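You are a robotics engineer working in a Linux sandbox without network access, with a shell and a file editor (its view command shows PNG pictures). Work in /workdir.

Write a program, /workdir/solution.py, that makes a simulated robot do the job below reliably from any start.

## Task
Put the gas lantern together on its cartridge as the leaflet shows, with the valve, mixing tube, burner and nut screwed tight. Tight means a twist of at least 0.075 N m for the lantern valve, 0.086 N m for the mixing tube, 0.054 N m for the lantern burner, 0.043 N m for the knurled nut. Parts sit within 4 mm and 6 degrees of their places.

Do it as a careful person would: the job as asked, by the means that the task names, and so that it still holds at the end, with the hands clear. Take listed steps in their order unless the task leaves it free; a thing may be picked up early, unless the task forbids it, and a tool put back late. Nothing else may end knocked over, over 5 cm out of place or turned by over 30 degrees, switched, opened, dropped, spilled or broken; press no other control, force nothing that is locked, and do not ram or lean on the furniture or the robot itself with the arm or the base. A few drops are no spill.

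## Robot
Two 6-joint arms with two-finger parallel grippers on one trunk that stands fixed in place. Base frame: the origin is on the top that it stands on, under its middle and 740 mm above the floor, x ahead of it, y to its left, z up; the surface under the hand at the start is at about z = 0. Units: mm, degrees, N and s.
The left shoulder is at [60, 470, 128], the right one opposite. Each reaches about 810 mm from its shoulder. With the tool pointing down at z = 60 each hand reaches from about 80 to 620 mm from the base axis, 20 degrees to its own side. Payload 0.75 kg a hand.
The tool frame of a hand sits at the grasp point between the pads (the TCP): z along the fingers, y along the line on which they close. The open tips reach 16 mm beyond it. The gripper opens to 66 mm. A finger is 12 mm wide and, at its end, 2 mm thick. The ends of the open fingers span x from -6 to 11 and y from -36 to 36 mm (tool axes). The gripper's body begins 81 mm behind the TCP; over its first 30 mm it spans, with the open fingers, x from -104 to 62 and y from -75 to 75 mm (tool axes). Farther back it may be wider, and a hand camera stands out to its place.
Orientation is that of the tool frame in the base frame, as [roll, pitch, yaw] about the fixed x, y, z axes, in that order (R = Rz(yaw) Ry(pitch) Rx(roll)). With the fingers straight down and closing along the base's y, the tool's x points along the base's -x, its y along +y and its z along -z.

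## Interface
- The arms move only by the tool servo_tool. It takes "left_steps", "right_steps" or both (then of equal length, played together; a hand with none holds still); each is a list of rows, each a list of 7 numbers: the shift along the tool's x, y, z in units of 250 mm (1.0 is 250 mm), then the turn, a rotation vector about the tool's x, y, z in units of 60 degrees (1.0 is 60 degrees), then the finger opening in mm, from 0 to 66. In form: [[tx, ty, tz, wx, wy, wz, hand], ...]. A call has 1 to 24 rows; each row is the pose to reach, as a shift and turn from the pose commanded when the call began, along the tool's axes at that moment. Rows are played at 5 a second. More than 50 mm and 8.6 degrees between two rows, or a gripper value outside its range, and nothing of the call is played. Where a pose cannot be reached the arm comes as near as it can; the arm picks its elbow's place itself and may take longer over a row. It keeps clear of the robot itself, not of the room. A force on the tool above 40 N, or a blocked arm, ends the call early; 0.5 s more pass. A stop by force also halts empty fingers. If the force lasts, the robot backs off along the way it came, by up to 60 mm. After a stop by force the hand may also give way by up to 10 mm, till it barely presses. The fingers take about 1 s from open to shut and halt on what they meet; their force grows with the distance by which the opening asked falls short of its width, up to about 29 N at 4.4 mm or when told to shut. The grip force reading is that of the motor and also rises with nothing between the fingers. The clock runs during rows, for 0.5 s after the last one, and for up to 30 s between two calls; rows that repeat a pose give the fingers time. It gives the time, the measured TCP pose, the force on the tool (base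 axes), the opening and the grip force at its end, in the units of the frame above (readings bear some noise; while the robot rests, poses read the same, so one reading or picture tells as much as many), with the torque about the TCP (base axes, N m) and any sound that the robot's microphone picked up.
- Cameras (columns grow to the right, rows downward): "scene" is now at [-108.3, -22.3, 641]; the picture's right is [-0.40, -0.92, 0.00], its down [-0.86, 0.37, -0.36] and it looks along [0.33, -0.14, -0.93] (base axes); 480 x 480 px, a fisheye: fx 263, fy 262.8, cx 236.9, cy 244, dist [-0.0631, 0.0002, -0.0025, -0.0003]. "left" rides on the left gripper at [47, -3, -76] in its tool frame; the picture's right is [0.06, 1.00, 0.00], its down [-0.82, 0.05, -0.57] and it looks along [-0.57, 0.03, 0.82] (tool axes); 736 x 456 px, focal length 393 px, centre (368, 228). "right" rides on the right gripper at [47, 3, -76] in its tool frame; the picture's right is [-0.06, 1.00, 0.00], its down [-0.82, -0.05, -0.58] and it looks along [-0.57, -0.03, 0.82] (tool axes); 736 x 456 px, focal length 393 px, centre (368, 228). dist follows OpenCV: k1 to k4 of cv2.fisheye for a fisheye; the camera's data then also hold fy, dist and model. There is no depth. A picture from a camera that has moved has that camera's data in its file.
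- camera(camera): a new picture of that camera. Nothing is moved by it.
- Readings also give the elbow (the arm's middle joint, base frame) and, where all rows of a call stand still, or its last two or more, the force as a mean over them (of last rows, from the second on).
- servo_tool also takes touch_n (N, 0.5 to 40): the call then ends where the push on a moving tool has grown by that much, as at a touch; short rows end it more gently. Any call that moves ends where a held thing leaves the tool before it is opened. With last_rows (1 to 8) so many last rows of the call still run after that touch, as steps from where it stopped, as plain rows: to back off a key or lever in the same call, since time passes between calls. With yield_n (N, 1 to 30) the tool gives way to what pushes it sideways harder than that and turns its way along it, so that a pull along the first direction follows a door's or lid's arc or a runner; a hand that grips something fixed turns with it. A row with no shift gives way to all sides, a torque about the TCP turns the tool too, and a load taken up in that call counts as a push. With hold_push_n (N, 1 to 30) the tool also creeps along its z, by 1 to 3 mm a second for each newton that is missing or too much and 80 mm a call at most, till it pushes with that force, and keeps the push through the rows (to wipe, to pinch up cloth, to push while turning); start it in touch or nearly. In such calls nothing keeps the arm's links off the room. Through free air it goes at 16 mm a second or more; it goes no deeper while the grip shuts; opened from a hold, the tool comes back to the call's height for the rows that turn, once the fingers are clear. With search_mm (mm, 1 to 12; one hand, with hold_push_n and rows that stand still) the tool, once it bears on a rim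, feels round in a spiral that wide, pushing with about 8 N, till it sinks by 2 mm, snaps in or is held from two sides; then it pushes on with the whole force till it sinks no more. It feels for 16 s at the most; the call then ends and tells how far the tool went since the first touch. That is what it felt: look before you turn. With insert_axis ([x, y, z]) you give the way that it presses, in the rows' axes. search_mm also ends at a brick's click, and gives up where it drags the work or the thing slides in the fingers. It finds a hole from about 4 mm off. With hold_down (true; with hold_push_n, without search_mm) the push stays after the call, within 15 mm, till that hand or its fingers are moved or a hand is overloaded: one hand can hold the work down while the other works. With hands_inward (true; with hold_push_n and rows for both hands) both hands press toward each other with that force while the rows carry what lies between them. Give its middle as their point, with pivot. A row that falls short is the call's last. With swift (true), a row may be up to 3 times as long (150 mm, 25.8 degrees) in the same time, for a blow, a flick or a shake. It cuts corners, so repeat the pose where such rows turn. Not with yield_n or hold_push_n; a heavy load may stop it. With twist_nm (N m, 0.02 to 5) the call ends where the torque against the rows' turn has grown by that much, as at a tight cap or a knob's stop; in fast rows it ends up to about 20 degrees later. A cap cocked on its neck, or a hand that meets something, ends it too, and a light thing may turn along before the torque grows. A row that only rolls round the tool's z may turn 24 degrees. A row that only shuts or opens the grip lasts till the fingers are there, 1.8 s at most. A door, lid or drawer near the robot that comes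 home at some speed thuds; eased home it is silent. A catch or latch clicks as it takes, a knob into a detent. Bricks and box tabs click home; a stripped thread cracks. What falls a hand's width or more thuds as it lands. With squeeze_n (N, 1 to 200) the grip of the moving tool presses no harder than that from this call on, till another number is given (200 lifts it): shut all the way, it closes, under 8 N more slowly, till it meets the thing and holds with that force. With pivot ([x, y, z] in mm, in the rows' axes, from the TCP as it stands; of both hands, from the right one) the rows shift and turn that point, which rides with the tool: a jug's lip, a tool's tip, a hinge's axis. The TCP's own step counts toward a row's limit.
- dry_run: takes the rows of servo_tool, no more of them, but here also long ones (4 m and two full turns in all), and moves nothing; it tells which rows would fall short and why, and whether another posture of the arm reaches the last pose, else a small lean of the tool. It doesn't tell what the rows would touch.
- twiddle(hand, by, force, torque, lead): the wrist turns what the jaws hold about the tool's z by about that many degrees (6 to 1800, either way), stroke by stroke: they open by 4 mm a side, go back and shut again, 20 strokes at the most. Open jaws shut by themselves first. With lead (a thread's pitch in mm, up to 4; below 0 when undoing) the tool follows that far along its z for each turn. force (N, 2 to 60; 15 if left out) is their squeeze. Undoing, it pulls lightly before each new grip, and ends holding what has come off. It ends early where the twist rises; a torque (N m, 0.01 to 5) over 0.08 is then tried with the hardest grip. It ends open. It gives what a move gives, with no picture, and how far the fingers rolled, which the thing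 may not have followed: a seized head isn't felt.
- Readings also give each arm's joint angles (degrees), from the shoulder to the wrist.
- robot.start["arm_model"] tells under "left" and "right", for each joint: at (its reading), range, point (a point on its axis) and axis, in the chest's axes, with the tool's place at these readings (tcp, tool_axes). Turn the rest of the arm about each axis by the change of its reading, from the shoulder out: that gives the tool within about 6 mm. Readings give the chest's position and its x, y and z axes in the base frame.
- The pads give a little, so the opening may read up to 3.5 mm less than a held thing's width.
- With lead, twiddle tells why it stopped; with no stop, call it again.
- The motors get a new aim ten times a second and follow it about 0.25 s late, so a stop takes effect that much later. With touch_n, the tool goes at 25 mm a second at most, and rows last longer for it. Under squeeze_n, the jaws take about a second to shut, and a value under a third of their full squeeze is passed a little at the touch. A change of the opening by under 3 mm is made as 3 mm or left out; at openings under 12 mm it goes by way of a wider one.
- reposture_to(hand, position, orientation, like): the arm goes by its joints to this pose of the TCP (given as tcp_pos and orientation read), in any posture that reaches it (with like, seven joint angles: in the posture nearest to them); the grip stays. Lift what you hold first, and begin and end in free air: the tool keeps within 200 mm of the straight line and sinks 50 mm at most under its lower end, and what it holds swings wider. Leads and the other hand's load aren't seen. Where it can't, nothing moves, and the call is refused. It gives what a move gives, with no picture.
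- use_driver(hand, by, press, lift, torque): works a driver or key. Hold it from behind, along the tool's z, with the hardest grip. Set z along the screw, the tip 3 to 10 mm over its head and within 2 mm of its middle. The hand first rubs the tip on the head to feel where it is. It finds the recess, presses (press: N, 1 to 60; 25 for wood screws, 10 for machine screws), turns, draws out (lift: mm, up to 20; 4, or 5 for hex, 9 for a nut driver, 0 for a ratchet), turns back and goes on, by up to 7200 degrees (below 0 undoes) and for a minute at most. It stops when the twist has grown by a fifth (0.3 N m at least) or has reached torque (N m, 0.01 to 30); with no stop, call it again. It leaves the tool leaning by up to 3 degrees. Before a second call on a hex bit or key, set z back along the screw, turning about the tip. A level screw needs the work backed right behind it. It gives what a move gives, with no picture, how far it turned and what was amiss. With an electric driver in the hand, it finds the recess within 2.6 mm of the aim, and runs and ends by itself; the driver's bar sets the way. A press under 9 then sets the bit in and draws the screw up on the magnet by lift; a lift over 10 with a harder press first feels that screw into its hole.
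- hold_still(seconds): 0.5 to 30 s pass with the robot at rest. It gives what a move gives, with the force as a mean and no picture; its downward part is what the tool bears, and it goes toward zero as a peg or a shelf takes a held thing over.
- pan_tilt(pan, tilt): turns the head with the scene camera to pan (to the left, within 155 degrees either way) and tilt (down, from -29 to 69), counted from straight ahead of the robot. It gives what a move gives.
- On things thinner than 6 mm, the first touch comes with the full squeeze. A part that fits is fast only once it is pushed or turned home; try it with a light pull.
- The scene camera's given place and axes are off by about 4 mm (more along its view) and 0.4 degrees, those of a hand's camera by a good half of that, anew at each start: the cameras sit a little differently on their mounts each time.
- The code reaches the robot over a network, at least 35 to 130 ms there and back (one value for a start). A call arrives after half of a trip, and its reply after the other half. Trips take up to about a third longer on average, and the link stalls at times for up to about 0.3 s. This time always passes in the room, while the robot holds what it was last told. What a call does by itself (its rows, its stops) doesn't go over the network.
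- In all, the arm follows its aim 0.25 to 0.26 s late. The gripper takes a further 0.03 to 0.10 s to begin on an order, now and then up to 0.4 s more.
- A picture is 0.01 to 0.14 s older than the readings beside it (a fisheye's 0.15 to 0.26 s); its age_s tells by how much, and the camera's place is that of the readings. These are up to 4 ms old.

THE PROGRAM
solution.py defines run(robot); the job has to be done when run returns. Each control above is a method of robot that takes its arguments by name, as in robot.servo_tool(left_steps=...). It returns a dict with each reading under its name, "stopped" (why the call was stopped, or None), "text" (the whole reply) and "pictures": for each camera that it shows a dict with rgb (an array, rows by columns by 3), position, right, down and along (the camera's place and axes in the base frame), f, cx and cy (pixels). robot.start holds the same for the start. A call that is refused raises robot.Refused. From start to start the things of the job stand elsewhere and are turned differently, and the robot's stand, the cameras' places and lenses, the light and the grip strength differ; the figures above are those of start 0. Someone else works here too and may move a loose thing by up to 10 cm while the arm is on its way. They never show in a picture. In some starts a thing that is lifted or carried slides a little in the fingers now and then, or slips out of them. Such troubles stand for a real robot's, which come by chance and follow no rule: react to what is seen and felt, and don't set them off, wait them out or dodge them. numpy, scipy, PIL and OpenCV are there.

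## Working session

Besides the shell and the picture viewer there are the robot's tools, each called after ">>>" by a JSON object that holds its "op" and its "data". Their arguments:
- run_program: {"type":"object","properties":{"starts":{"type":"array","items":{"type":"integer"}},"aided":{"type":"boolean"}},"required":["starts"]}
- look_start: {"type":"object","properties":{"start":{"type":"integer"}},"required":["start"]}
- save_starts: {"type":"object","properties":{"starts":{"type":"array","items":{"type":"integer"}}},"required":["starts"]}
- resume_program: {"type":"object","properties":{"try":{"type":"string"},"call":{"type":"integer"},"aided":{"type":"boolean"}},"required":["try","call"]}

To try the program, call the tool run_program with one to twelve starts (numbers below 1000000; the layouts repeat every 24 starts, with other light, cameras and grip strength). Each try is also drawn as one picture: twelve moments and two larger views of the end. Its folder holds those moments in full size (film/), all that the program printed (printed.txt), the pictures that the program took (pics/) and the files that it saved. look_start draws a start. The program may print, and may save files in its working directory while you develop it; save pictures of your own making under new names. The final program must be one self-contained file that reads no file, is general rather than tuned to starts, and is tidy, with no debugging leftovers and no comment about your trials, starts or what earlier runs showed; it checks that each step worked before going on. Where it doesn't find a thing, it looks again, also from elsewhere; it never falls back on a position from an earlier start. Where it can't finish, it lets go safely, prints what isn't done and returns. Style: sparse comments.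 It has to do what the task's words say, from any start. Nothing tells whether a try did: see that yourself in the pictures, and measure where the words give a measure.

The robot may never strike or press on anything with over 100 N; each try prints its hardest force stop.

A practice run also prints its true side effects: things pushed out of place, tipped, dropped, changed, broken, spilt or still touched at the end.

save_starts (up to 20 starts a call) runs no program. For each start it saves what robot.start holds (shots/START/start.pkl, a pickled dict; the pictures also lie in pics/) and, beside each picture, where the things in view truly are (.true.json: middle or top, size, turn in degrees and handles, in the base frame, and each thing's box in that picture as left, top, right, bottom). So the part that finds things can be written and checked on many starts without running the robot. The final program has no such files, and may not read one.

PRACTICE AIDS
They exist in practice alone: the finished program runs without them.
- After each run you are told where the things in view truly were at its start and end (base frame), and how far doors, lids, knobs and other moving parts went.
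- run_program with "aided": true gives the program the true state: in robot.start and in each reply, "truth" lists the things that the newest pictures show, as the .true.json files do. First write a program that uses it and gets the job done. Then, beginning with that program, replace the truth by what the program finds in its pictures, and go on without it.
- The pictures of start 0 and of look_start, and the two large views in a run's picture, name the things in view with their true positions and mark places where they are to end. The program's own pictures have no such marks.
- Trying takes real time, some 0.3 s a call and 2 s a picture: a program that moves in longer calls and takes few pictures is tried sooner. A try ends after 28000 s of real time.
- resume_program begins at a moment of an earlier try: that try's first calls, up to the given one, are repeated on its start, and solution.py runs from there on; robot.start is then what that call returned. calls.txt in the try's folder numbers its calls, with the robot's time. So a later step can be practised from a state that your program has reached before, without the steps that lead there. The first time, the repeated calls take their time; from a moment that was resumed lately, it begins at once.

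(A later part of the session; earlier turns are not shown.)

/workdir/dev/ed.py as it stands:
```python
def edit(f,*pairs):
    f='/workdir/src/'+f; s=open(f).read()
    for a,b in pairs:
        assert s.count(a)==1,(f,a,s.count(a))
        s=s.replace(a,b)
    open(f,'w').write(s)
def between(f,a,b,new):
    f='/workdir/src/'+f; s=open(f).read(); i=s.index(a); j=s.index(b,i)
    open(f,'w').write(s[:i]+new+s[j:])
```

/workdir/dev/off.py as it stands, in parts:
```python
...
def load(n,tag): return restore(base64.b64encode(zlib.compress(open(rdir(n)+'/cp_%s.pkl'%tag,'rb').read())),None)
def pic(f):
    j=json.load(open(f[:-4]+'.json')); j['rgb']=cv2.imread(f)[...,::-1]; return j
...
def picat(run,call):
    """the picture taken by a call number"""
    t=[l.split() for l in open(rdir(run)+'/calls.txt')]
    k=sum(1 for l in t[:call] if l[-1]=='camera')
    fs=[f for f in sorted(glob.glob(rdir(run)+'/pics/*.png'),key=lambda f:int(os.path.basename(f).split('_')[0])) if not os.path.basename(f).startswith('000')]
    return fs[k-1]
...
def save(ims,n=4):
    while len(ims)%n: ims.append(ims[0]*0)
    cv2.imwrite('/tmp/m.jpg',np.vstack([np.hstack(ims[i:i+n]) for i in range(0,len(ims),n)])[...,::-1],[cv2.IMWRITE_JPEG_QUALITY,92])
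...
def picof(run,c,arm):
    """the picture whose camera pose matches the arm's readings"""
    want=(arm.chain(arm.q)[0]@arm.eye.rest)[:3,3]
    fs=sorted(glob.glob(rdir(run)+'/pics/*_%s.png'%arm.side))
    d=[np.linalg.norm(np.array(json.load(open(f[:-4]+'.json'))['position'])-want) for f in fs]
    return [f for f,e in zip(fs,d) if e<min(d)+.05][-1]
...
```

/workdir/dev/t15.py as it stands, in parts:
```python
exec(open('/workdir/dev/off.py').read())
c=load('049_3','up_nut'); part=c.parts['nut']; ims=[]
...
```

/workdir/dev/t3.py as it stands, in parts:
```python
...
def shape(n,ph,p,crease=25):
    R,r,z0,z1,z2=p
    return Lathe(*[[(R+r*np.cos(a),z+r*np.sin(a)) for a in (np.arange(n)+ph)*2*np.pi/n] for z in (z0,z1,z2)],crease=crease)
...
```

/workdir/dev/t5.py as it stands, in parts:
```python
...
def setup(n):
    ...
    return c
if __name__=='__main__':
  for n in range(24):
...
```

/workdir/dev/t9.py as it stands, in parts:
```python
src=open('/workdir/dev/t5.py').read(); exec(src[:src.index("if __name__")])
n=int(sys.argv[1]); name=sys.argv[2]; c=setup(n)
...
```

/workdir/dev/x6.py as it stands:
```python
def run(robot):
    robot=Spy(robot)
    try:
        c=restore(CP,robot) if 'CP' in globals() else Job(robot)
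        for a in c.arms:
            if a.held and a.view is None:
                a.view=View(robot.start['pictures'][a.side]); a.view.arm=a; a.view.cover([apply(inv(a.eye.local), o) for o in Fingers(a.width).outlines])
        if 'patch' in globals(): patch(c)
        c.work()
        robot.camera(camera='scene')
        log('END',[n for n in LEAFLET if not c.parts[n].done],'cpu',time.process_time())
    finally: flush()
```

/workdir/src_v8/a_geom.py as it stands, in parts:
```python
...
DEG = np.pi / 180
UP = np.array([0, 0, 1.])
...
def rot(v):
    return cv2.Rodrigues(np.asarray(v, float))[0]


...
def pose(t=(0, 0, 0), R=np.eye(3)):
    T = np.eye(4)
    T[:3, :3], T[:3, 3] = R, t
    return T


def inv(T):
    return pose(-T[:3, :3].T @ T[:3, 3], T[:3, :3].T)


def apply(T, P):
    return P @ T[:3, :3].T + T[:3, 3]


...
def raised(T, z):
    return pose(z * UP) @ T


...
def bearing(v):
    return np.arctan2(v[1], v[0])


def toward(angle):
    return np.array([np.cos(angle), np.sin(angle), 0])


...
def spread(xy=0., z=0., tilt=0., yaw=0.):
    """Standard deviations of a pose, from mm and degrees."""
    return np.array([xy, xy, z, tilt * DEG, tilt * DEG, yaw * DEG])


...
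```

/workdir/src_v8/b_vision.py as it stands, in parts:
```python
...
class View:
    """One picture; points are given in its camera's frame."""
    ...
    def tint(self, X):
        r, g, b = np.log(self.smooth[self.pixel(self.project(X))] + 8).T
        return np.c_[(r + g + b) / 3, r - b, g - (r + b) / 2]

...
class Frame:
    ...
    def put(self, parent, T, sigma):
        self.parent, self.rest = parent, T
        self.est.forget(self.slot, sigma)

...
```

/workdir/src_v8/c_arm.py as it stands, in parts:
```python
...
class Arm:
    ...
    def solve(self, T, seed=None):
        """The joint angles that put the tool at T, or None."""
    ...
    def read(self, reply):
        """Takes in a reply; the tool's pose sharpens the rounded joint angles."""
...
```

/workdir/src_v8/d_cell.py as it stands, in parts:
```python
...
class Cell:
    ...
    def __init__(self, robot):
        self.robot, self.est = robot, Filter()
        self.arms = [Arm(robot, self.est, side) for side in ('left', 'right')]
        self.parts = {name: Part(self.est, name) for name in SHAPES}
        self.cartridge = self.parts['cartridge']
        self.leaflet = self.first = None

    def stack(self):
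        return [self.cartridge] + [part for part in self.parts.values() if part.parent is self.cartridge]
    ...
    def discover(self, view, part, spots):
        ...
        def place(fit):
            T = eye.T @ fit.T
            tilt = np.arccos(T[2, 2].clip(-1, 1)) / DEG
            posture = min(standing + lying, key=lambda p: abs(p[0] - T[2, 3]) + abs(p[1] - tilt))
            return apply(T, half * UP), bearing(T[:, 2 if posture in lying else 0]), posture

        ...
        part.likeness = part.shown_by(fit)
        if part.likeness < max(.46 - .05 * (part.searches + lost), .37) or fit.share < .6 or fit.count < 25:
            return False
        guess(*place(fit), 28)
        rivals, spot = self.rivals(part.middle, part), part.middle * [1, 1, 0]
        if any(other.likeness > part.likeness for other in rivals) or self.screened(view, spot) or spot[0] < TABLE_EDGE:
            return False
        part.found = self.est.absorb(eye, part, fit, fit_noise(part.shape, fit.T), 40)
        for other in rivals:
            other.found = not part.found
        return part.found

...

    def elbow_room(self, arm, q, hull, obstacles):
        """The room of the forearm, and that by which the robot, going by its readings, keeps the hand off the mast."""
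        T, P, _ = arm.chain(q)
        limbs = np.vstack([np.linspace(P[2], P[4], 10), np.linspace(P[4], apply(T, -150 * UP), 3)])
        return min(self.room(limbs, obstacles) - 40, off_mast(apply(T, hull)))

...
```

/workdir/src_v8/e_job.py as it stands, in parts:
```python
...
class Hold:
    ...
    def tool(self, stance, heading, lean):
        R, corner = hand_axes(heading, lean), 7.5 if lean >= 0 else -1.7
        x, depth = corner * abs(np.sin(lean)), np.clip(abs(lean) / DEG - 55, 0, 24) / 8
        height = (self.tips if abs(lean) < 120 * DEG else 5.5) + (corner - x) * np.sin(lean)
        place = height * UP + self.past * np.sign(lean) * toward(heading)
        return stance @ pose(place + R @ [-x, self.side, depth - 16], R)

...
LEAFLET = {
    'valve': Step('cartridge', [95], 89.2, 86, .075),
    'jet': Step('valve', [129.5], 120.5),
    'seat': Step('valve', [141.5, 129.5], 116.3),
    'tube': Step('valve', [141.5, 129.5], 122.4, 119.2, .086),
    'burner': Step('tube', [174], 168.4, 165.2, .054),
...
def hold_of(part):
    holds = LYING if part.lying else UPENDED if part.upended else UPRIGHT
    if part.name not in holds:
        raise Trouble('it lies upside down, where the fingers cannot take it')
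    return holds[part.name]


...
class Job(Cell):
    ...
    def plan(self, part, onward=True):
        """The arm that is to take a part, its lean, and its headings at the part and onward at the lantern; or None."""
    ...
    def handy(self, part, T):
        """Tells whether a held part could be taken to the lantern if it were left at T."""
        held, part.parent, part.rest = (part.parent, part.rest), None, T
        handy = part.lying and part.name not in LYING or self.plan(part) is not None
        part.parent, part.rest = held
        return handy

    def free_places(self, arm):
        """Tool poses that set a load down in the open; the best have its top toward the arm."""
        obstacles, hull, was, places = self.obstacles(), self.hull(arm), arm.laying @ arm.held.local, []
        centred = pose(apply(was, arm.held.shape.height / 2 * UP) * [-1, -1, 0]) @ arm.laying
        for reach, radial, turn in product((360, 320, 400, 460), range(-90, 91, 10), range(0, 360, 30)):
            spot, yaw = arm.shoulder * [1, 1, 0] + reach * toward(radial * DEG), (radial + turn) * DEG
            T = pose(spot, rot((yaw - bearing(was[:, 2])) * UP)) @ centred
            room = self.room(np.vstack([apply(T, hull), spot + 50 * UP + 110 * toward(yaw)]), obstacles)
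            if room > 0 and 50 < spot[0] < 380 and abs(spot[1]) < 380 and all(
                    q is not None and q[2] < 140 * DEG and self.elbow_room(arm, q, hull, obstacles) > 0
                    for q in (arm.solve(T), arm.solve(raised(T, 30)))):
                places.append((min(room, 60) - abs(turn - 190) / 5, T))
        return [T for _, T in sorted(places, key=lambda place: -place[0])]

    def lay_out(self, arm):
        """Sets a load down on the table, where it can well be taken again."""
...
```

>>> {"op": "run_program", "data": {"starts": [120,121,122,123,124,125,126,127,128,129,130,131]}}

```text
start 120: the program ran to its end; ended at 1544 s after 728 calls; force stops 0; side effects: none; picture: runs/055_start120/film.png
truly, at the start (base frame, mm): globe seat middle [1.0, 225.0, 8.0], turned -90.0 degrees; mesh mantle middle [272.0, 276.0, 15.0], turned -87.0 degrees; wire guard middle [267.0, -214.0, 36.0], turned -82.0 degrees; glass globe middle [265.0, -318.0, 50.0], turned -88.0 degrees; heat shield middle [125.0, -134.0, 7.0], turned -90.0 degrees; lantern hood middle [150.0, -314.0, 13.0], turned -77.0 degrees; lantern valve middle [93.0, 201.0, 22.0], turned -87.0 degrees; mixing tube middle [265.0, 188.0, 28.0], turned -87.0 degrees; lantern burner middle [356.0, 257.0, 47.0], turned -89.0 degrees; knurled nut middle [13.0, -180.0, 10.0], turned -110.0 degrees; gas cartridge middle [178.0, 0.0, 48.0], turned -90.0 degrees; lantern leaflet middle [433.0, -369.0, 133.0], turned -89.0 degrees; jet holder middle [169.0, 204.0, 6.0], turned -77.0 degrees
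truly, at the end (base frame, mm): globe seat middle [174.0, 5.0, 124.0], turned -170.0 degrees; wire guard middle [175.0, 5.0, 155.0], turned -23.0 degrees; glass globe middle [175.0, 4.0, 169.0], turned -49.0 degrees; lantern hood middle [174.0, 4.0, 237.0], turned -135.0 degrees; knurled nut middle [174.0, 5.0, 259.0], turned -149.0 degrees; lantern leaflet middle [433.0, -369.0, 133.0], turned -89.0 degrees; jet holder middle [169.0, 204.0, 6.0], turned -77.0 degrees
shield: it is not where it was
The lantern is put together.

start 121: the program ran to its end; ended at 1427 s after 697 calls; force stops 0; side effects: none; picture: runs/055_start121/film.png
truly, at the start (base frame, mm): globe seat middle [85.0, 311.0, 8.0], turned -91.0 degrees; mesh mantle middle [234.0, 211.0, 15.0], turned -96.0 degrees; wire guard middle [264.0, -137.0, 36.0], turned -88.0 degrees; glass globe middle [211.0, -285.0, 50.0], turned -59.0 degrees; heat shield middle [121.0, -165.0, 7.0], turned -87.0 degrees; lantern hood middle [5.0, -291.0, 13.0], turned -85.0 degrees; lantern valve middle [87.0, 164.0, 22.0], turned -79.0 degrees; mixing tube middle [278.0, 149.0, 28.0], turned -63.0 degrees; lantern burner middle [385.0, 172.0, 47.0], turned -90.0 degrees; knurled nut middle [0.0, -161.0, 10.0], turned -101.0 degrees; gas cartridge middle [178.0, 0.0, 48.0], turned -90.0 degrees; lantern leaflet middle [452.0, -227.0, 133.0], turned -80.0 degrees; jet holder middle [165.0, 122.0, 6.0], turned -96.0 degrees
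truly, at the end (base frame, mm): globe seat middle [172.0, -6.0, 124.0], turned -68.0 degrees; mesh mantle middle [172.0, -6.0, 199.0], turned -128.0 degrees; wire guard middle [172.0, -5.0, 155.0], turned -168.0 degrees; glass globe middle [171.0, -6.0, 169.0], turned -35.0 degrees; heat shield middle [172.0, -6.0, 226.0], turned -84.0 degrees; lantern hood middle [172.0, -5.0, 237.0], turned 170.0 degrees; mixing tube middle [172.0, -5.0, 147.0], turned -85.0 degrees; lantern burner middle [172.0, -5.0, 212.0], turned -130.0 degrees; knurled nut middle [172.0, -5.0, 259.0], turned -143.0 degrees; lantern leaflet middle [452.0, -227.0, 133.0], turned -80.0 degrees; jet holder middle [165.0, 125.0, 6.0], turned -96.0 degrees
guard: stopped in row 7 (right hand): the held thing left the tool; the commanded pose is now the measured one
shield: it is not where it was
The lantern is put together.

start 122: the program ran to its end; ended at 1534 s after 735 calls; force stops 0; side effects: none; picture: runs/055_start122/film.png
truly, at the start (base frame, mm): globe seat middle [12.0, 214.0, 8.0], turned -75.0 degrees; mesh mantle middle [102.0, 313.0, 15.0], turned -57.0 degrees; wire guard middle [241.0, -128.0, 36.0], turned -112.0 degrees; glass globe middle [251.0, -295.0, 50.0], turned -66.0 degrees; heat shield middle [129.0, -80.0, 7.0], turned -103.0 degrees; lantern hood middle [87.0, -234.0, 13.0], turned -61.0 degrees; lantern valve middle [-13.0, 113.0, 22.0], turned -70.0 degrees; mixing tube middle [265.0, 229.0, 28.0], turned -63.0 degrees; lantern burner middle [236.0, 337.0, 47.0], turned -77.0 degrees; knurled nut middle [22.0, -134.0, 10.0], turned -103.0 degrees; lantern leaflet middle [462.0, -255.0, 133.0], turned -102.0 degrees; gas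 cartridge middle [178.0, 50.0, 48.0], turned -90.0 degrees; jet holder middle [190.0, 199.0, 6.0], turned -101.0 degrees
truly, at the end (base frame, mm): globe seat middle [173.0, 52.0, 124.0], turned -38.0 degrees; wire guard middle [175.0, 51.0, 155.0], turned -103.0 degrees; glass globe middle [174.0, 52.0, 169.0], turned -31.0 degrees; lantern hood middle [173.0, 52.0, 237.0], turned -82.0 degrees; knurled nut middle [173.0, 53.0, 259.0], turned -143.0 degrees; lantern leaflet middle [462.0, -255.0, 133.0], turned -102.0 degrees; jet holder middle [190.0, 199.0, 6.0], turned -101.0 degrees
tube: it is not where it was
mantle: it slid in the fingers
The lantern is put together.

start 123: the program ran to its end; ended at 1523 s after 737 calls; force stops 0; side effects: none; picture: runs/055_start123/film.png
truly, at the start (base frame, mm): globe seat middle [43.0, 201.0, 8.0], turned -80.0 degrees; mesh mantle middle [269.0, 276.0, 15.0], turned -106.0 degrees; wire guard middle [345.0, -49.0, 36.0], turned -95.0 degrees; glass globe middle [268.0, -275.0, 50.0], turned -97.0 degrees; heat shield middle [118.0, -129.0, 7.0], turned -81.0 degrees; lantern hood middle [126.0, -314.0, 13.0], turned -120.0 degrees; lantern valve middle [54.0, 93.0, 22.0], turned -69.0 degrees; mixing tube middle [326.0, 98.0, 28.0], turned -62.0 degrees; lantern burner middle [368.0, 217.0, 47.0], turned -88.0 degrees; knurled nut middle [22.0, -94.0, 10.0], turned -126.0 degrees; gas cartridge middle [178.0, 0.0, 48.0], turned -90.0 degrees; lantern leaflet middle [442.0, -330.0, 133.0], turned -90.0 degrees; jet holder middle [140.0, 128.0, 6.0], turned -124.0 degrees
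truly, at the end (base frame, mm): globe seat middle [167.0, 1.0, 124.0], turned -76.0 degrees; mesh mantle middle [167.0, 1.0, 199.0], turned -163.0 degrees; wire guard middle [168.0, 1.0, 155.0], turned -123.0 degrees; glass globe middle [167.0, 2.0, 169.0], turned -70.0 degrees; lantern hood middle [167.0, 2.0, 237.0], turned 140.0 degrees; mixing tube middle [167.0, 1.0, 147.0], turned -111.0 degrees; lantern burner middle [167.0, 1.0, 212.0], turned -144.0 degrees; knurled nut middle [167.0, 1.0, 259.0], turned -176.0 degrees; lantern leaflet middle [442.0, -330.0, 133.0], turned -90.0 degrees; jet holder middle [140.0, 129.0, 6.0], turned -124.0 degrees
seat: it is not where it was
The lantern is put together.

start 124: the program ran to its end; ended at 1480 s after 688 calls; force stops 0; side effects: none; picture: runs/055_start124/film.png
truly, at the start (base frame, mm): globe seat middle [64.0, 293.0, 8.0], turned -101.0 degrees; mesh mantle middle [145.0, 159.0, 15.0], turned -74.0 degrees; wire guard middle [242.0, -176.0, 36.0], turned -63.0 degrees; glass globe middle [197.0, -341.0, 50.0], turned -98.0 degrees; heat shield middle [138.0, -139.0, 7.0], turned -88.0 degrees; lantern hood middle [100.0, -290.0, 13.0], turned -90.0 degrees; lantern valve middle [-10.0, 95.0, 22.0], turned -58.0 degrees; mixing tube middle [340.0, 75.0, 28.0], turned -73.0 degrees; lantern burner middle [324.0, 174.0, 47.0], turned -69.0 degrees; knurled nut middle [60.0, -120.0, 10.0], turned -115.0 degrees; lantern leaflet middle [463.0, -200.0, 133.0], turned -96.0 degrees; jet holder middle [262.0, 135.0, 6.0], turned -119.0 degrees; gas cartridge middle [178.0, 0.0, 48.0], turned -90.0 degrees
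truly, at the end (base frame, mm): globe seat middle [167.0, 1.0, 124.0], turned -91.0 degrees; wire guard middle [168.0, 1.0, 155.0], turned -60.0 degrees; glass globe middle [167.0, 2.0, 169.0], turned -139.0 degrees; lantern hood middle [167.0, 2.0, 237.0], turned -164.0 degrees; mixing tube middle [167.0, 2.0, 147.0], turned -93.0 degrees; knurled nut middle [167.0, 2.0, 259.0], turned -143.0 degrees; lantern leaflet middle [463.0, -200.0, 133.0], turned -96.0 degrees; jet holder middle [262.0, 137.0, 6.0], turned -119.0 degrees
The lantern is put together.

start 125: the program ran to its end; ended at 1378 s after 665 calls; force stops 0; side effects: none; picture: runs/055_start125/film.png
truly, at the start (base frame, mm): globe seat middle [82.0, 300.0, 8.0], turned -119.0 degrees; mesh mantle middle [266.0, 235.0, 15.0], turned -106.0 degrees; wire guard middle [339.0, -54.0, 36.0], turned -78.0 degrees; glass globe middle [293.0, -321.0, 50.0], turned -91.0 degrees; heat shield middle [198.0, -135.0, 7.0], turned -58.0 degrees; lantern hood middle [63.0, -281.0, 13.0], turned -106.0 degrees; lantern valve middle [75.0, 143.0, 22.0], turned -70.0 degrees; mixing tube middle [350.0, 43.0, 28.0], turned -98.0 degrees; lantern burner middle [380.0, 151.0, 47.0], turned -103.0 degrees; knurled nut middle [48.0, -114.0, 10.0], turned -75.0 degrees; gas cartridge middle [178.0, 0.0, 48.0], turned -90.0 degrees; lantern leaflet middle [500.0, -277.0, 133.0], turned -91.0 degrees; jet holder middle [164.0, 181.0, 6.0], turned -117.0 degrees
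truly, at the end (base frame, mm): globe seat middle [174.0, 0.0, 124.0], turned -108.0 degrees; wire guard middle [174.0, 0.0, 155.0], turned -99.0 degrees; glass globe middle [174.0, 0.0, 169.0], turned -47.0 degrees; lantern hood middle [174.0, 0.0, 237.0], turned 164.0 degrees; mixing tube middle [174.0, 1.0, 147.0], turned -115.0 degrees; knurled nut middle [174.0, 1.0, 259.0], turned -94.0 degrees; lantern leaflet middle [500.0, -277.0, 133.0], turned -91.0 degrees; jet holder middle [164.0, 182.0, 6.0], turned -117.0 degrees
The lantern is put together.

start 126: the program ran to its end; ended at 1428 s after 684 calls; force stops 0; side effects: none; picture: runs/055_start126/film.png
truly, at the start (base frame, mm): globe seat middle [62.0, 292.0, 8.0], turned -96.0 degrees; mesh mantle middle [42.0, 174.0, 15.0], turned -84.0 degrees; wire guard middle [332.0, -91.0, 36.0], turned -115.0 degrees; glass globe middle [286.0, -293.0, 50.0], turned -65.0 degrees; heat shield middle [155.0, -189.0, 7.0], turned -82.0 degrees; lantern hood middle [-6.0, -268.0, 13.0], turned -89.0 degrees; lantern valve middle [51.0, 110.0, 22.0], turned -123.0 degrees; mixing tube middle [259.0, 138.0, 28.0], turned -103.0 degrees; lantern burner middle [330.0, 169.0, 47.0], turned -88.0 degrees; knurled nut middle [17.0, -101.0, 10.0], turned -70.0 degrees; lantern leaflet middle [504.0, -331.0, 133.0], turned -92.0 degrees; gas cartridge middle [178.0, 0.0, 48.0], turned -90.0 degrees; jet holder middle [169.0, 131.0, 6.0], turned -98.0 degrees
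truly, at the end (base frame, mm): globe seat middle [169.0, 0.0, 124.0], turned -93.0 degrees; mesh mantle middle [168.0, 1.0, 199.0], turned -66.0 degrees; wire guard middle [170.0, -1.0, 155.0], turned -135.0 degrees; glass globe middle [169.0, -1.0, 169.0], turned -29.0 degrees; lantern hood middle [169.0, 1.0, 237.0], turned -122.0 degrees; mixing tube middle [168.0, 0.0, 147.0], turned -140.0 degrees; lantern burner middle [168.0, 0.0, 212.0], turned -120.0 degrees; knurled nut middle [168.0, 0.0, 259.0], turned -64.0 degrees; lantern leaflet middle [504.0, -331.0, 133.0], turned -92.0 degrees; jet holder middle [168.0, 133.0, 6.0], turned -98.0 degrees
tube: it is not where it was
The lantern is put together.

start 127: the program ran to its end; ended at 1564 s after 735 calls; force stops 0; side effects: none; picture: runs/055_start127/film.png
truly, at the start (base frame, mm): globe seat middle [58.0, 208.0, 8.0], turned -83.0 degrees; mesh mantle middle [247.0, 329.0, 15.0], turned -110.0 degrees; wire guard middle [231.0, -132.0, 36.0], turned -89.0 degrees; glass globe middle [229.0, -270.0, 50.0], turned -100.0 degrees; heat shield middle [97.0, -104.0, 7.0], turned -84.0 degrees; lantern hood middle [23.0, -223.0, 13.0], turned -102.0 degrees; lantern valve middle [-10.0, 100.0, 22.0], turned -97.0 degrees; mixing tube middle [227.0, 185.0, 28.0], turned -79.0 degrees; lantern burner middle [379.0, 211.0, 47.0], turned -108.0 degrees; knurled nut middle [30.0, -130.0, 10.0], turned -104.0 degrees; lantern leaflet middle [424.0, -235.0, 133.0], turned -90.0 degrees; gas cartridge middle [178.0, 50.0, 48.0], turned -90.0 degrees; jet holder middle [158.0, 261.0, 6.0], turned -90.0 degrees
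truly, at the end (base frame, mm): globe seat middle [173.0, 52.0, 124.0], turned -77.0 degrees; wire guard middle [173.0, 51.0, 155.0], turned -66.0 degrees; glass globe middle [173.0, 53.0, 169.0], turned -73.0 degrees; lantern hood middle [172.0, 51.0, 237.0], turned -122.0 degrees; mixing tube middle [172.0, 52.0, 147.0], turned -114.0 degrees; knurled nut middle [172.0, 52.0, 259.0], turned -128.0 degrees; jet holder middle [157.0, 263.0, 6.0], turned -90.0 degrees; lantern leaflet middle [424.0, -235.0, 133.0], turned -90.0 degrees
The lantern is put together.

start 128: the program ran to its end; ended at 1430 s after 674 calls; force stops 0; side effects: none; picture: runs/055_start128/film.png
truly, at the start (base frame, mm): globe seat middle [38.0, 202.0, 8.0], turned -107.0 degrees; mesh mantle middle [64.0, 327.0, 15.0], turned -78.0 degrees; wire guard middle [265.0, -151.0, 36.0], turned -96.0 degrees; glass globe middle [266.0, -261.0, 50.0], turned -98.0 degrees; heat shield middle [150.0, -124.0, 7.0], turned -68.0 degrees; lantern hood middle [137.0, -272.0, 13.0], turned -54.0 degrees; lantern valve middle [9.0, 113.0, 22.0], turned -92.0 degrees; mixing tube middle [256.0, 216.0, 28.0], turned -123.0 degrees; lantern burner middle [284.0, 329.0, 47.0], turned -109.0 degrees; knurled nut middle [26.0, -160.0, 10.0], turned -88.0 degrees; lantern leaflet middle [454.0, -241.0, 133.0], turned -100.0 degrees; jet holder middle [165.0, 219.0, 6.0], turned -116.0 degrees; gas cartridge middle [178.0, 50.0, 48.0], turned -90.0 degrees
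truly, at the end (base frame, mm): globe seat middle [170.0, 49.0, 124.0], turned -95.0 degrees; wire guard middle [170.0, 48.0, 155.0], turned -91.0 degrees; glass globe middle [170.0, 48.0, 169.0], turned -66.0 degrees; lantern hood middle [170.0, 48.0, 237.0], turned -1.0 degrees; knurled nut middle [170.0, 49.0, 259.0], turned -110.0 degrees; lantern leaflet middle [454.0, -241.0, 133.0], turned -100.0 degrees; jet holder middle [165.0, 221.0, 6.0], turned -115.0 degrees
The lantern is put together.

start 129: the program ran to its end; ended at 1391 s after 681 calls; force stops 0; side effects: none; picture: runs/055_start129/film.png
truly, at the start (base frame, mm): globe seat middle [12.0, 289.0, 8.0], turned -102.0 degrees; mesh mantle middle [175.0, 280.0, 15.0], turned -113.0 degrees; wire guard middle [287.0, -207.0, 36.0], turned -75.0 degrees; glass globe middle [209.0, -349.0, 50.0], turned -111.0 degrees; heat shield middle [132.0, -132.0, 7.0], turned -63.0 degrees; lantern hood middle [67.0, -299.0, 13.0], turned -118.0 degrees; lantern valve middle [17.0, 85.0, 22.0], turned -62.0 degrees; mixing tube middle [249.0, 140.0, 28.0], turned -107.0 degrees; lantern burner middle [301.0, 293.0, 47.0], turned -76.0 degrees; knurled nut middle [24.0, -129.0, 10.0], turned -78.0 degrees; gas cartridge middle [178.0, 0.0, 48.0], turned -90.0 degrees; lantern leaflet middle [458.0, -283.0, 133.0], turned -89.0 degrees; jet holder middle [195.0, 213.0, 6.0], turned -113.0 degrees
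truly, at the end (base frame, mm): globe seat middle [170.0, 2.0, 124.0], turned -84.0 degrees; wire guard middle [170.0, 2.0, 155.0], turned -92.0 degrees; glass globe middle [169.0, 2.0, 169.0], turned -1.0 degrees; lantern hood middle [170.0, 3.0, 237.0], turned -28.0 degrees; knurled nut middle [169.0, 3.0, 259.0], turned -119.0 degrees; lantern leaflet middle [458.0, -283.0, 133.0], turned -89.0 degrees; jet holder middle [195.0, 214.0, 6.0], turned -113.0 degrees
The lantern is put together.

start 130: the program ran to its end; ended at 1324 s after 583 calls; force stops 0; side effects: lan mantle on the floor; picture: runs/055_start130/film.png
truly, at the start (base frame, mm): globe seat middle [290.0, -355.0, 8.0], turned 128.0 degrees; mesh mantle middle [191.0, -416.0, 15.0], turned 66.0 degrees; wire guard middle [63.0, 116.0, 36.0], turned 81.0 degrees; glass globe middle [-5.0, 229.0, 50.0], turned 97.0 degrees; heat shield middle [217.0, 22.0, 7.0], turned 86.0 degrees; lantern hood middle [225.0, 190.0, 13.0], turned 122.0 degrees; lantern valve middle [232.0, -250.0, 22.0], turned 66.0 degrees; mixing tube middle [21.0, -286.0, 28.0], turned 104.0 degrees; lantern burner middle [-33.0, -268.0, 47.0], turned 114.0 degrees; knurled nut middle [322.0, -10.0, 10.0], turned 52.0 degrees
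truly, at the end (base frame, mm): 
mantle: it slid in the fingers
mantle: it is not seen in the hand
mantle: it is not seen in the hand
mantle: it was not found
mantle: it was not found
mantle: it was not found
mantle: it was not found
mantle: it was not found
mantle: it was not found
mantle: it was not found
Not done: mantle, guard, globe, shield, hood, nut

start 131: the program ran to its end; ended at 1598 s after 758 calls; force stops 0; side effects: none; picture: runs/055_start131/film.png
truly, at the start (base frame, mm): globe seat middle [92.0, 274.0, 8.0], turned -82.0 degrees; mesh mantle middle [180.0, 257.0, 15.0], turned -84.0 degrees; wire guard middle [253.0, -174.0, 36.0], turned -113.0 degrees; glass globe middle [233.0, -283.0, 50.0], turned -125.0 degrees; heat shield middle [142.0, -128.0, 7.0], turned -78.0 degrees; lantern hood middle [51.0, -299.0, 13.0], turned -107.0 degrees; lantern valve middle [41.0, 183.0, 22.0], turned -74.0 degrees; mixing tube middle [365.0, 68.0, 28.0], turned -62.0 degrees; lantern burner middle [201.0, 328.0, 47.0], turned -75.0 degrees; knurled nut middle [14.0, -129.0, 10.0], turned -113.0 degrees; gas cartridge middle [178.0, 0.0, 48.0], turned -90.0 degrees; lantern leaflet middle [457.0, -321.0, 133.0], turned -96.0 degrees; jet holder middle [201.0, 193.0, 6.0], turned -111.0 degrees
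truly, at the end (base frame, mm): globe seat middle [170.0, 9.0, 124.0], turned -31.0 degrees; wire guard middle [170.0, 9.0, 155.0], turned -121.0 degrees; glass globe middle [170.0, 9.0, 169.0], turned -99.0 degrees; lantern hood middle [169.0, 8.0, 237.0], turned 129.0 degrees; mixing tube middle [169.0, 9.0, 147.0], turned -103.0 degrees; knurled nut middle [169.0, 9.0, 259.0], turned -154.0 degrees; lantern leaflet middle [457.0, -321.0, 133.0], turned -96.0 degrees; jet holder middle [201.0, 194.0, 6.0], turned -111.0 degrees
valve: stopped in row 5 (left hand): the held thing left the tool; the commanded pose is now the measured one
valve: stopped in row 5 (left hand): the held thing left the tool; the commanded pose is now the measured one
mantle: stopped in row 6 (left hand): the held thing left the tool; the commanded pose is now the measured one
The lantern is put together.
```

View /workdir/runs/055_start130/film.png

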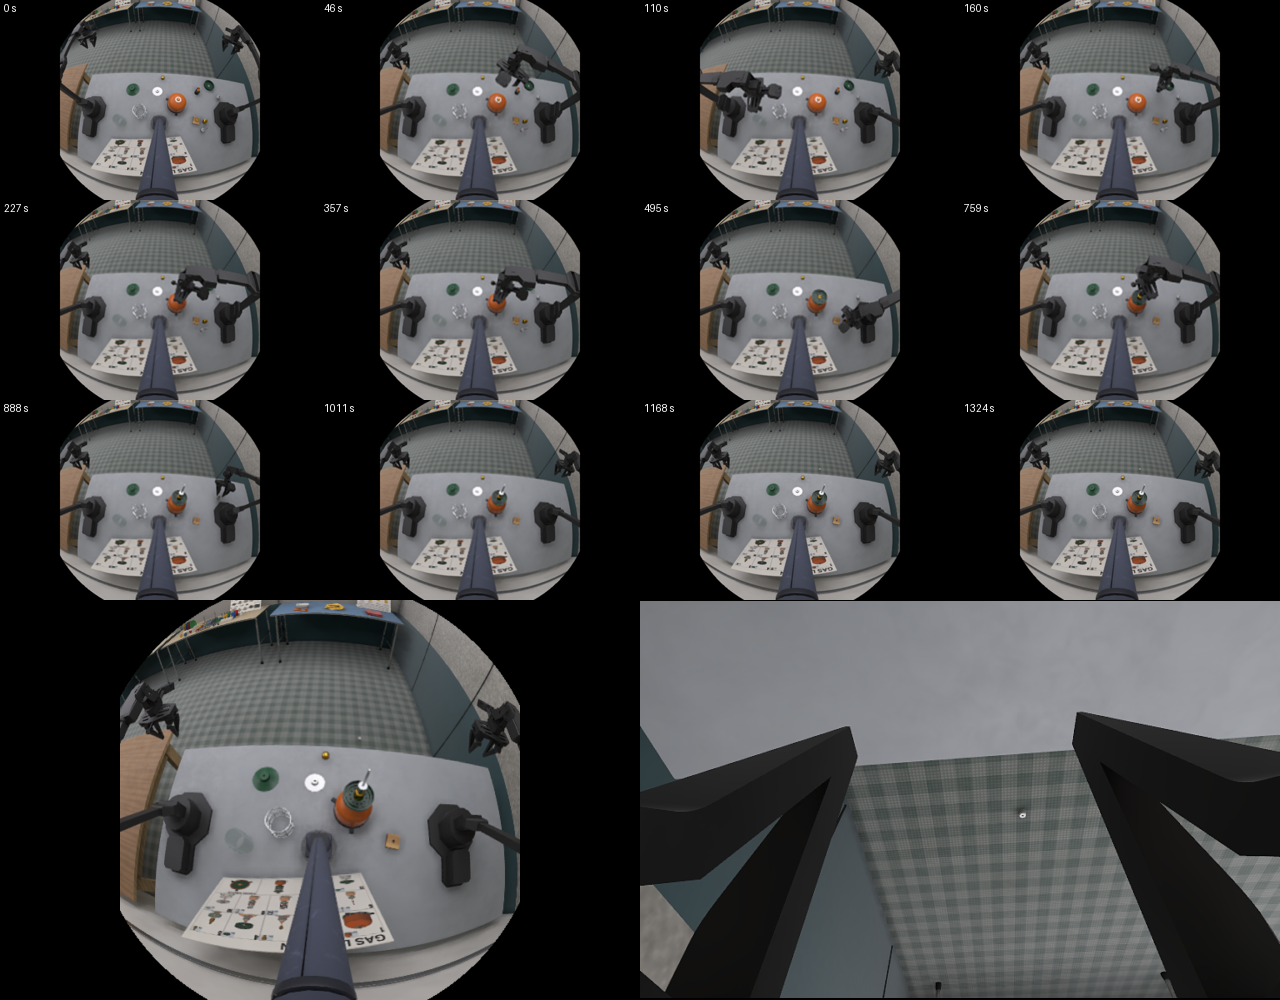

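```bash
cd /workdir; cat mont.py; grep -n camera runs/055_start130/calls.txt | awk '{print $1}' | cut -d: -f1 | tr '\n' ' ' | tail -c 900
```

```text
import sys,cv2,numpy as np,glob
# mont.py run n1 n2 ... -> /tmp/m.jpg (overlay pictures by call number)
d='/workdir/runs/'+sys.argv[1].replace('_','_start'); ims=[]
for n in sys.argv[2:]:
    im=cv2.imread('%s/v%03d.jpg'%(d,int(n)))
    if im is None: print('missing',n); continue
    if len(sys.argv)>3: im=cv2.resize(im,(736,456),interpolation=cv2.INTER_AREA)
    cv2.putText(im,n,(5,20),0,.7,(0,255,0),2); ims.append(im)
if len(ims)>1:
    while len(ims)%2: ims.append(ims[0]*0)
    ims=[np.vstack([np.hstack(ims[i:i+2]) for i in range(0,len(ims),2)])]
cv2.imwrite('/tmp/m.jpg',ims[0],[cv2.IMWRITE_JPEG_QUALITY,92])
3 5 7 9 11 14 16 18 20 22 25 28 30 32 34 38 41 44 47 49 60 62 65 70 76 78 89 103 117 143 176 178 180 189 191 194 198 203 205 207 215 217 220 224 227 232 234 236 246 248 251 255 260 267 280 293 315 337 340 342 352 354 357 361 368 379 391 415 418 420 431 434 437 440 443 445 457 459 461 463 465 467 469 471 473 475 477 479 481 483 485 487 489 491 493 495 497 499 501 503 505 507 509 511 513 515 517 519 521 523 525 527 529 531 533 535 537 540 542 544 546 548 550 552 554 556 558 560 562 564 566 568 570 572 574 576 578 580 582 
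```

```bash
cd /workdir && cat > /tmp/p.py <<'E'
exec(open('/workdir/dev/off.py').read())
ims=[]
for call in (420,431,434,437,440,443,445,457):
    f=picat('055_130',call); p=pic(f); im=cv2.resize(np.ascontiguousarray(p['rgb']),(480,300)); cv2.putText(im,str(call),(5,20),0,.7,(0,255,0),2); ims.append(im); print(call,f[-14:],np.round(p['position']),np.round(p['along'],2))
save(ims,3)
E
python3 /tmp/p.py; sed -n '445,457p' runs/055_start130/calls.txt | tr '\n' ';'
```

```text
420 /470_right.png [ 277. -426.   96.] [-0.91  0.12 -0.39]
431 /481_right.png [ 286. -431.  106.] [-0.91  0.13 -0.39]
434 /484_right.png [  50. -237.  346.] [ 0.2   0.87 -0.45]
437 /487_right.png [ 113. -184.  339.] [ 0.18  0.87 -0.46]
440 /490_right.png [ 114. -177.  324.] [ 0.18  0.86 -0.47]
443 /493_right.png [  50. -236.  346.] [ 0.2   0.88 -0.44]
445 /495_right.png [  99. -267.  346.] [ 0.19  0.88 -0.44]
457 /508_scene.png [-104.    3.  641.] [ 0.36  0.02 -0.93]
445 932.4 s camera;446 938.8 s servo_tool;447 940.2 s servo_tool;448 942.0 s servo_tool;449 944.4 s servo_tool;450 946.8 s servo_tool;451 948.4 s servo_tool;452 949.4 s servo_tool;453 951.2 s servo_tool;454 953.0 s servo_tool;455 958.5 s servo_tool;456 960.5 s servo_tool;457 960.5 s camera;
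```

View /tmp/m.jpg

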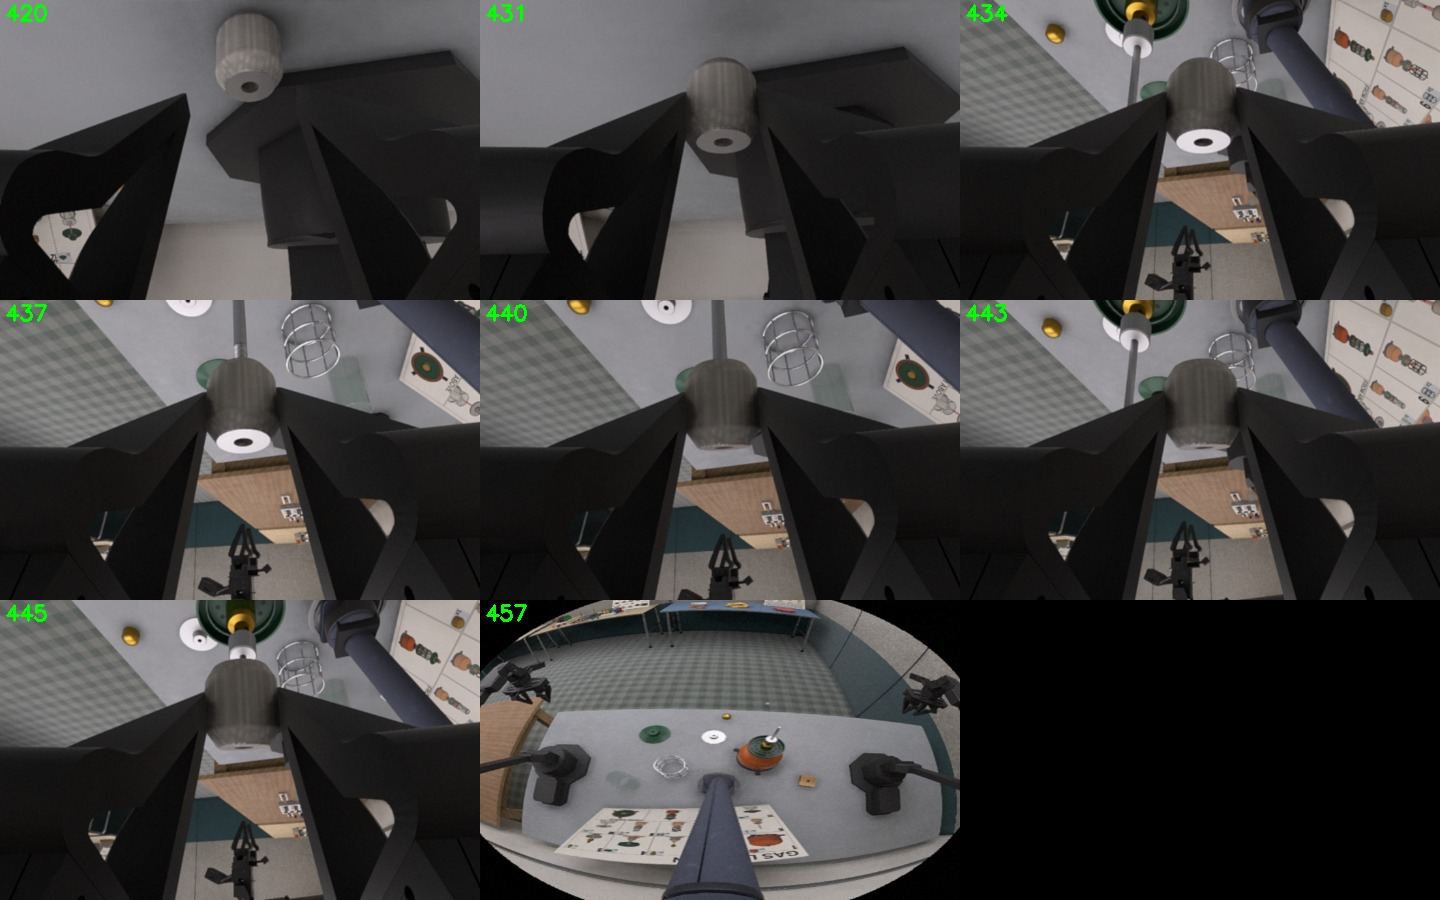

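```bash
cd /workdir && cat > /tmp/p.py <<'E'
exec(open('/workdir/dev/off.py').read())
import pickle
for n in range(24):
    s=pickle.load(open('/workdir/shots/%d/start.pkl'%n,'rb')); v=View(s['pictures']['scene']); back=inv(v.given)
    table=np.median(v.tint(apply(back,np.mgrid[0:300:15,-350:350:15,:1].reshape(3,-1).T)),0)
    xs=np.arange(250,800,5); prof=np.array([np.median(np.abs(v.tint(apply(back,np.array([[x,y,0] for y in range(-100,300,20)],float)))-table)@[1,2,4]) for x in xs])
    d=np.abs(prof[2:]-prof[:-2]); print(n,xs[1+np.argmax(d)],end=' | ')
E
python3 /tmp/p.py
python3 - <<'E'
exec(open('/workdir/dev/ed.py').read())
edit('d_cell.py',
("""        self.leaflet = self.first = None
""","""        self.leaflet = self.first = None
        self.ground = [arm.shoulder for arm in self.arms]
"""),
("""        for other in rivals:
            other.found = not part.found
""","""        self.ground += [spot] * (part.found and not lost)
        for other in rivals:
            other.found = not part.found
"""),
("""    def elbow_room(self""","""    def inland(self, spot):
        \"\"\"How far a spot lies within the places where things stood, and so is surely on the table.\"\"\"
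        rim = cv2.convexHull(np.array(self.ground, np.float32)[:, :2].copy())
        return cv2.pointPolygonTest(rim, spot[:2].tolist(), True)

    def elbow_room(self"""),
)
edit('e_job.py',
("if room > 0 and 50 < spot[0] < 380 and abs(spot[1]) < 380 and all(","if room > 0 and self.inland(spot) > 15 and all("),
("places.append((min(room, 60) - abs(turn - 190) / 5, T))","places.append((min(room, 60) + min(self.inland(spot), 70) / 2 - abs(turn - 190) / 5, T))"),
)
E
./build.sh src/z_debug.py dev/x6.py
```

```text
0 750 | 1 790 | 2 630 | 3 735 | 4 700 | 5 735 | 6 755 | 7 615 | 8 695 | 9 675 | 10 375 | 11 760 | 12 750 | 13 695 | 14 715 | 15 635 | 16 630 | 17 695 | 18 745 | 19 735 | 20 710 | 21 790 | 22 625 | 23 710 | 
```

```bash
cd /workdir && python3 - <<'E'
exec(open('/workdir/dev/ed.py').read())
between('e_job.py',"    def free_places(self","    def lay_out(self",'''    def free_places(self, arm):
        """Tool poses that set a load down in the open; the best have its top toward the arm."""
        obstacles, hull, was, places = self.obstacles(), self.hull(arm), arm.laying @ arm.held.local, []
        origin = apply(was, arm.held.shape.height / 2 * UP) * [1, 1, 0]
        spots = [arm.shoulder * [1, 1, 0] + reach * toward(radial * DEG)
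                 for reach, radial in product((360, 320, 400, 460, 270), range(-110, 111, 10))]
        for spot, turn in product([spot for spot in spots if self.inland(spot) > 10] + [origin], range(0, 360, 30)):
            yaw = arm.radial(spot) + turn * DEG
            T = pose(spot, rot((yaw - bearing(was[:, 2])) * UP)) @ pose(-origin) @ arm.laying
            room = self.room(apply(T, hull), obstacles)
            if room > 5 and all(q is not None and q[2] < 140 * DEG and self.elbow_room(arm, q, hull, obstacles) > 0
                                for q in (arm.solve(T), arm.solve(raised(T, 30)))):
                places.append((min(room, 45) + min(self.inland(spot), 70) / 3 - abs(turn - 190) / 5, T))
        return [T for _, T in sorted(places, key=lambda place: -place[0])]

''')
E
cat > dev/t16.py <<'E'
import sys
exec(open('/workdir/dev/t5.py').read().split("if __name__")[0])
from multiprocessing import Pool
def one(n):
    c=setup(n); out=[]
    c.ground+=[p.foot for p in c.parts.values() if p.found]
    for name,step in LEAFLET.items():
        p=c.parts[name]
        if not p.found and name!='jet': out.append(name+'?'); continue
        pl=c.plan(p)
        if pl and name!='jet':
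            arm,lean,h,_=pl; hold=hold_of(p); T=hold.tool(p.stance,h,lean); q0=arm.q; arm.q=arm.solve(T); arm.width=hold.width
            p.put(arm.tool,inv(T)@p.stance,spread()); arm.held=p; arm.laying=T
            pls=c.free_places(arm); k=next((i for i,S in enumerate(pls[:40]) if c.handy(p,S@p.local)),None)
            out.append('%s:%d/%s'%(name[:2],len(pls),k)); arm.held=None; arm.q=q0
        p.put(c.cartridge,pose(step.home*UP),spread()); p.found=True
    return '%d %s'%(n,' '.join(out))
with Pool(6) as P: print('\n'.join(P.map(one,[0,2,3,5,7,10,12,13,15,16,19,22])))
E
OMP_NUM_THREADS=1 OPENBLAS_NUM_THREADS=1 python3 dev/t16.py; nproc
```

```text
0 va:186/0 se:67/0 tu:173/0 bu:190/0 ma:182/0 gu:34/0 gl:110/0 sh:163/0 ho:122/0 nu:167/0
2 va:77/0 se:35/0 tu:82/0 bu:70/0 ma:44/0 gu:25/0 gl:90/0 sh:82/0 ho:104/0 nu:153/0
3 va:147/0 se:101/0 tu:165/0 bu:178/0 ma:158/0 gu:113/0 gl:94/0 sh:153/0 ho:131/0 nu:119/0
5 va:158/0 se:38/0 tu:150/0 bu:159/0 ma:143/0 gu:77/0 gl:94/0 sh:144/0 ho:140/0 nu:178/0
7 va:101/0 se:53/0 tu:138/0 bu:158/0 ma:154/0 gu:74/0 gl:94/0 sh:121/0 ho:107/0 nu:156/0
10 va:177/0 se:82/0 tu:111/0 bu:112/0 ma:87/0 gu:53/0 gl:57/0 sh:104/0 ho:120/0 nu:120/0
12 va:121/0 se:53/0 tu:95/0 bu:107/0 ma:101/0 gu:56/0 gl:92/0 sh:140/0 ho:128/0 nu:100/0
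13 va:133/0 se:56/0 tu:127/0 bu:152/0 ma:136/0 gu:65/0 gl:94/0 sh:118/0 ho:119/0 nu:148/0
15 va:130/0 se:109/0 tu:165/0 bu:180/0 ma:156/0 gu:88/0 gl:93/0 sh:146/0 ho:128/0 nu:110/0
16 va:169/0 se:79/0 tu:167/0 bu:180/0 ma:178/0 gu:109/0 gl:104/0 sh:133/0 ho:108/0 nu:135/0
19 va:174/0 se:67/0 tu:160/0 bu:187/0 ma:156/0 gu:79/0 gl:71/0 sh:109/0 ho:79/0 nu:112/0
22 va:158/0 se:90/0 tu:97/0 bu:136/0 ma:106/0 gu:57/0 gl:82/0 sh:132/0 ho:134/0 nu:161/0
2
```

```bash
cd /workdir && ./build.sh src/z_debug.py dev/x6.py
```

```text
(no output)
```

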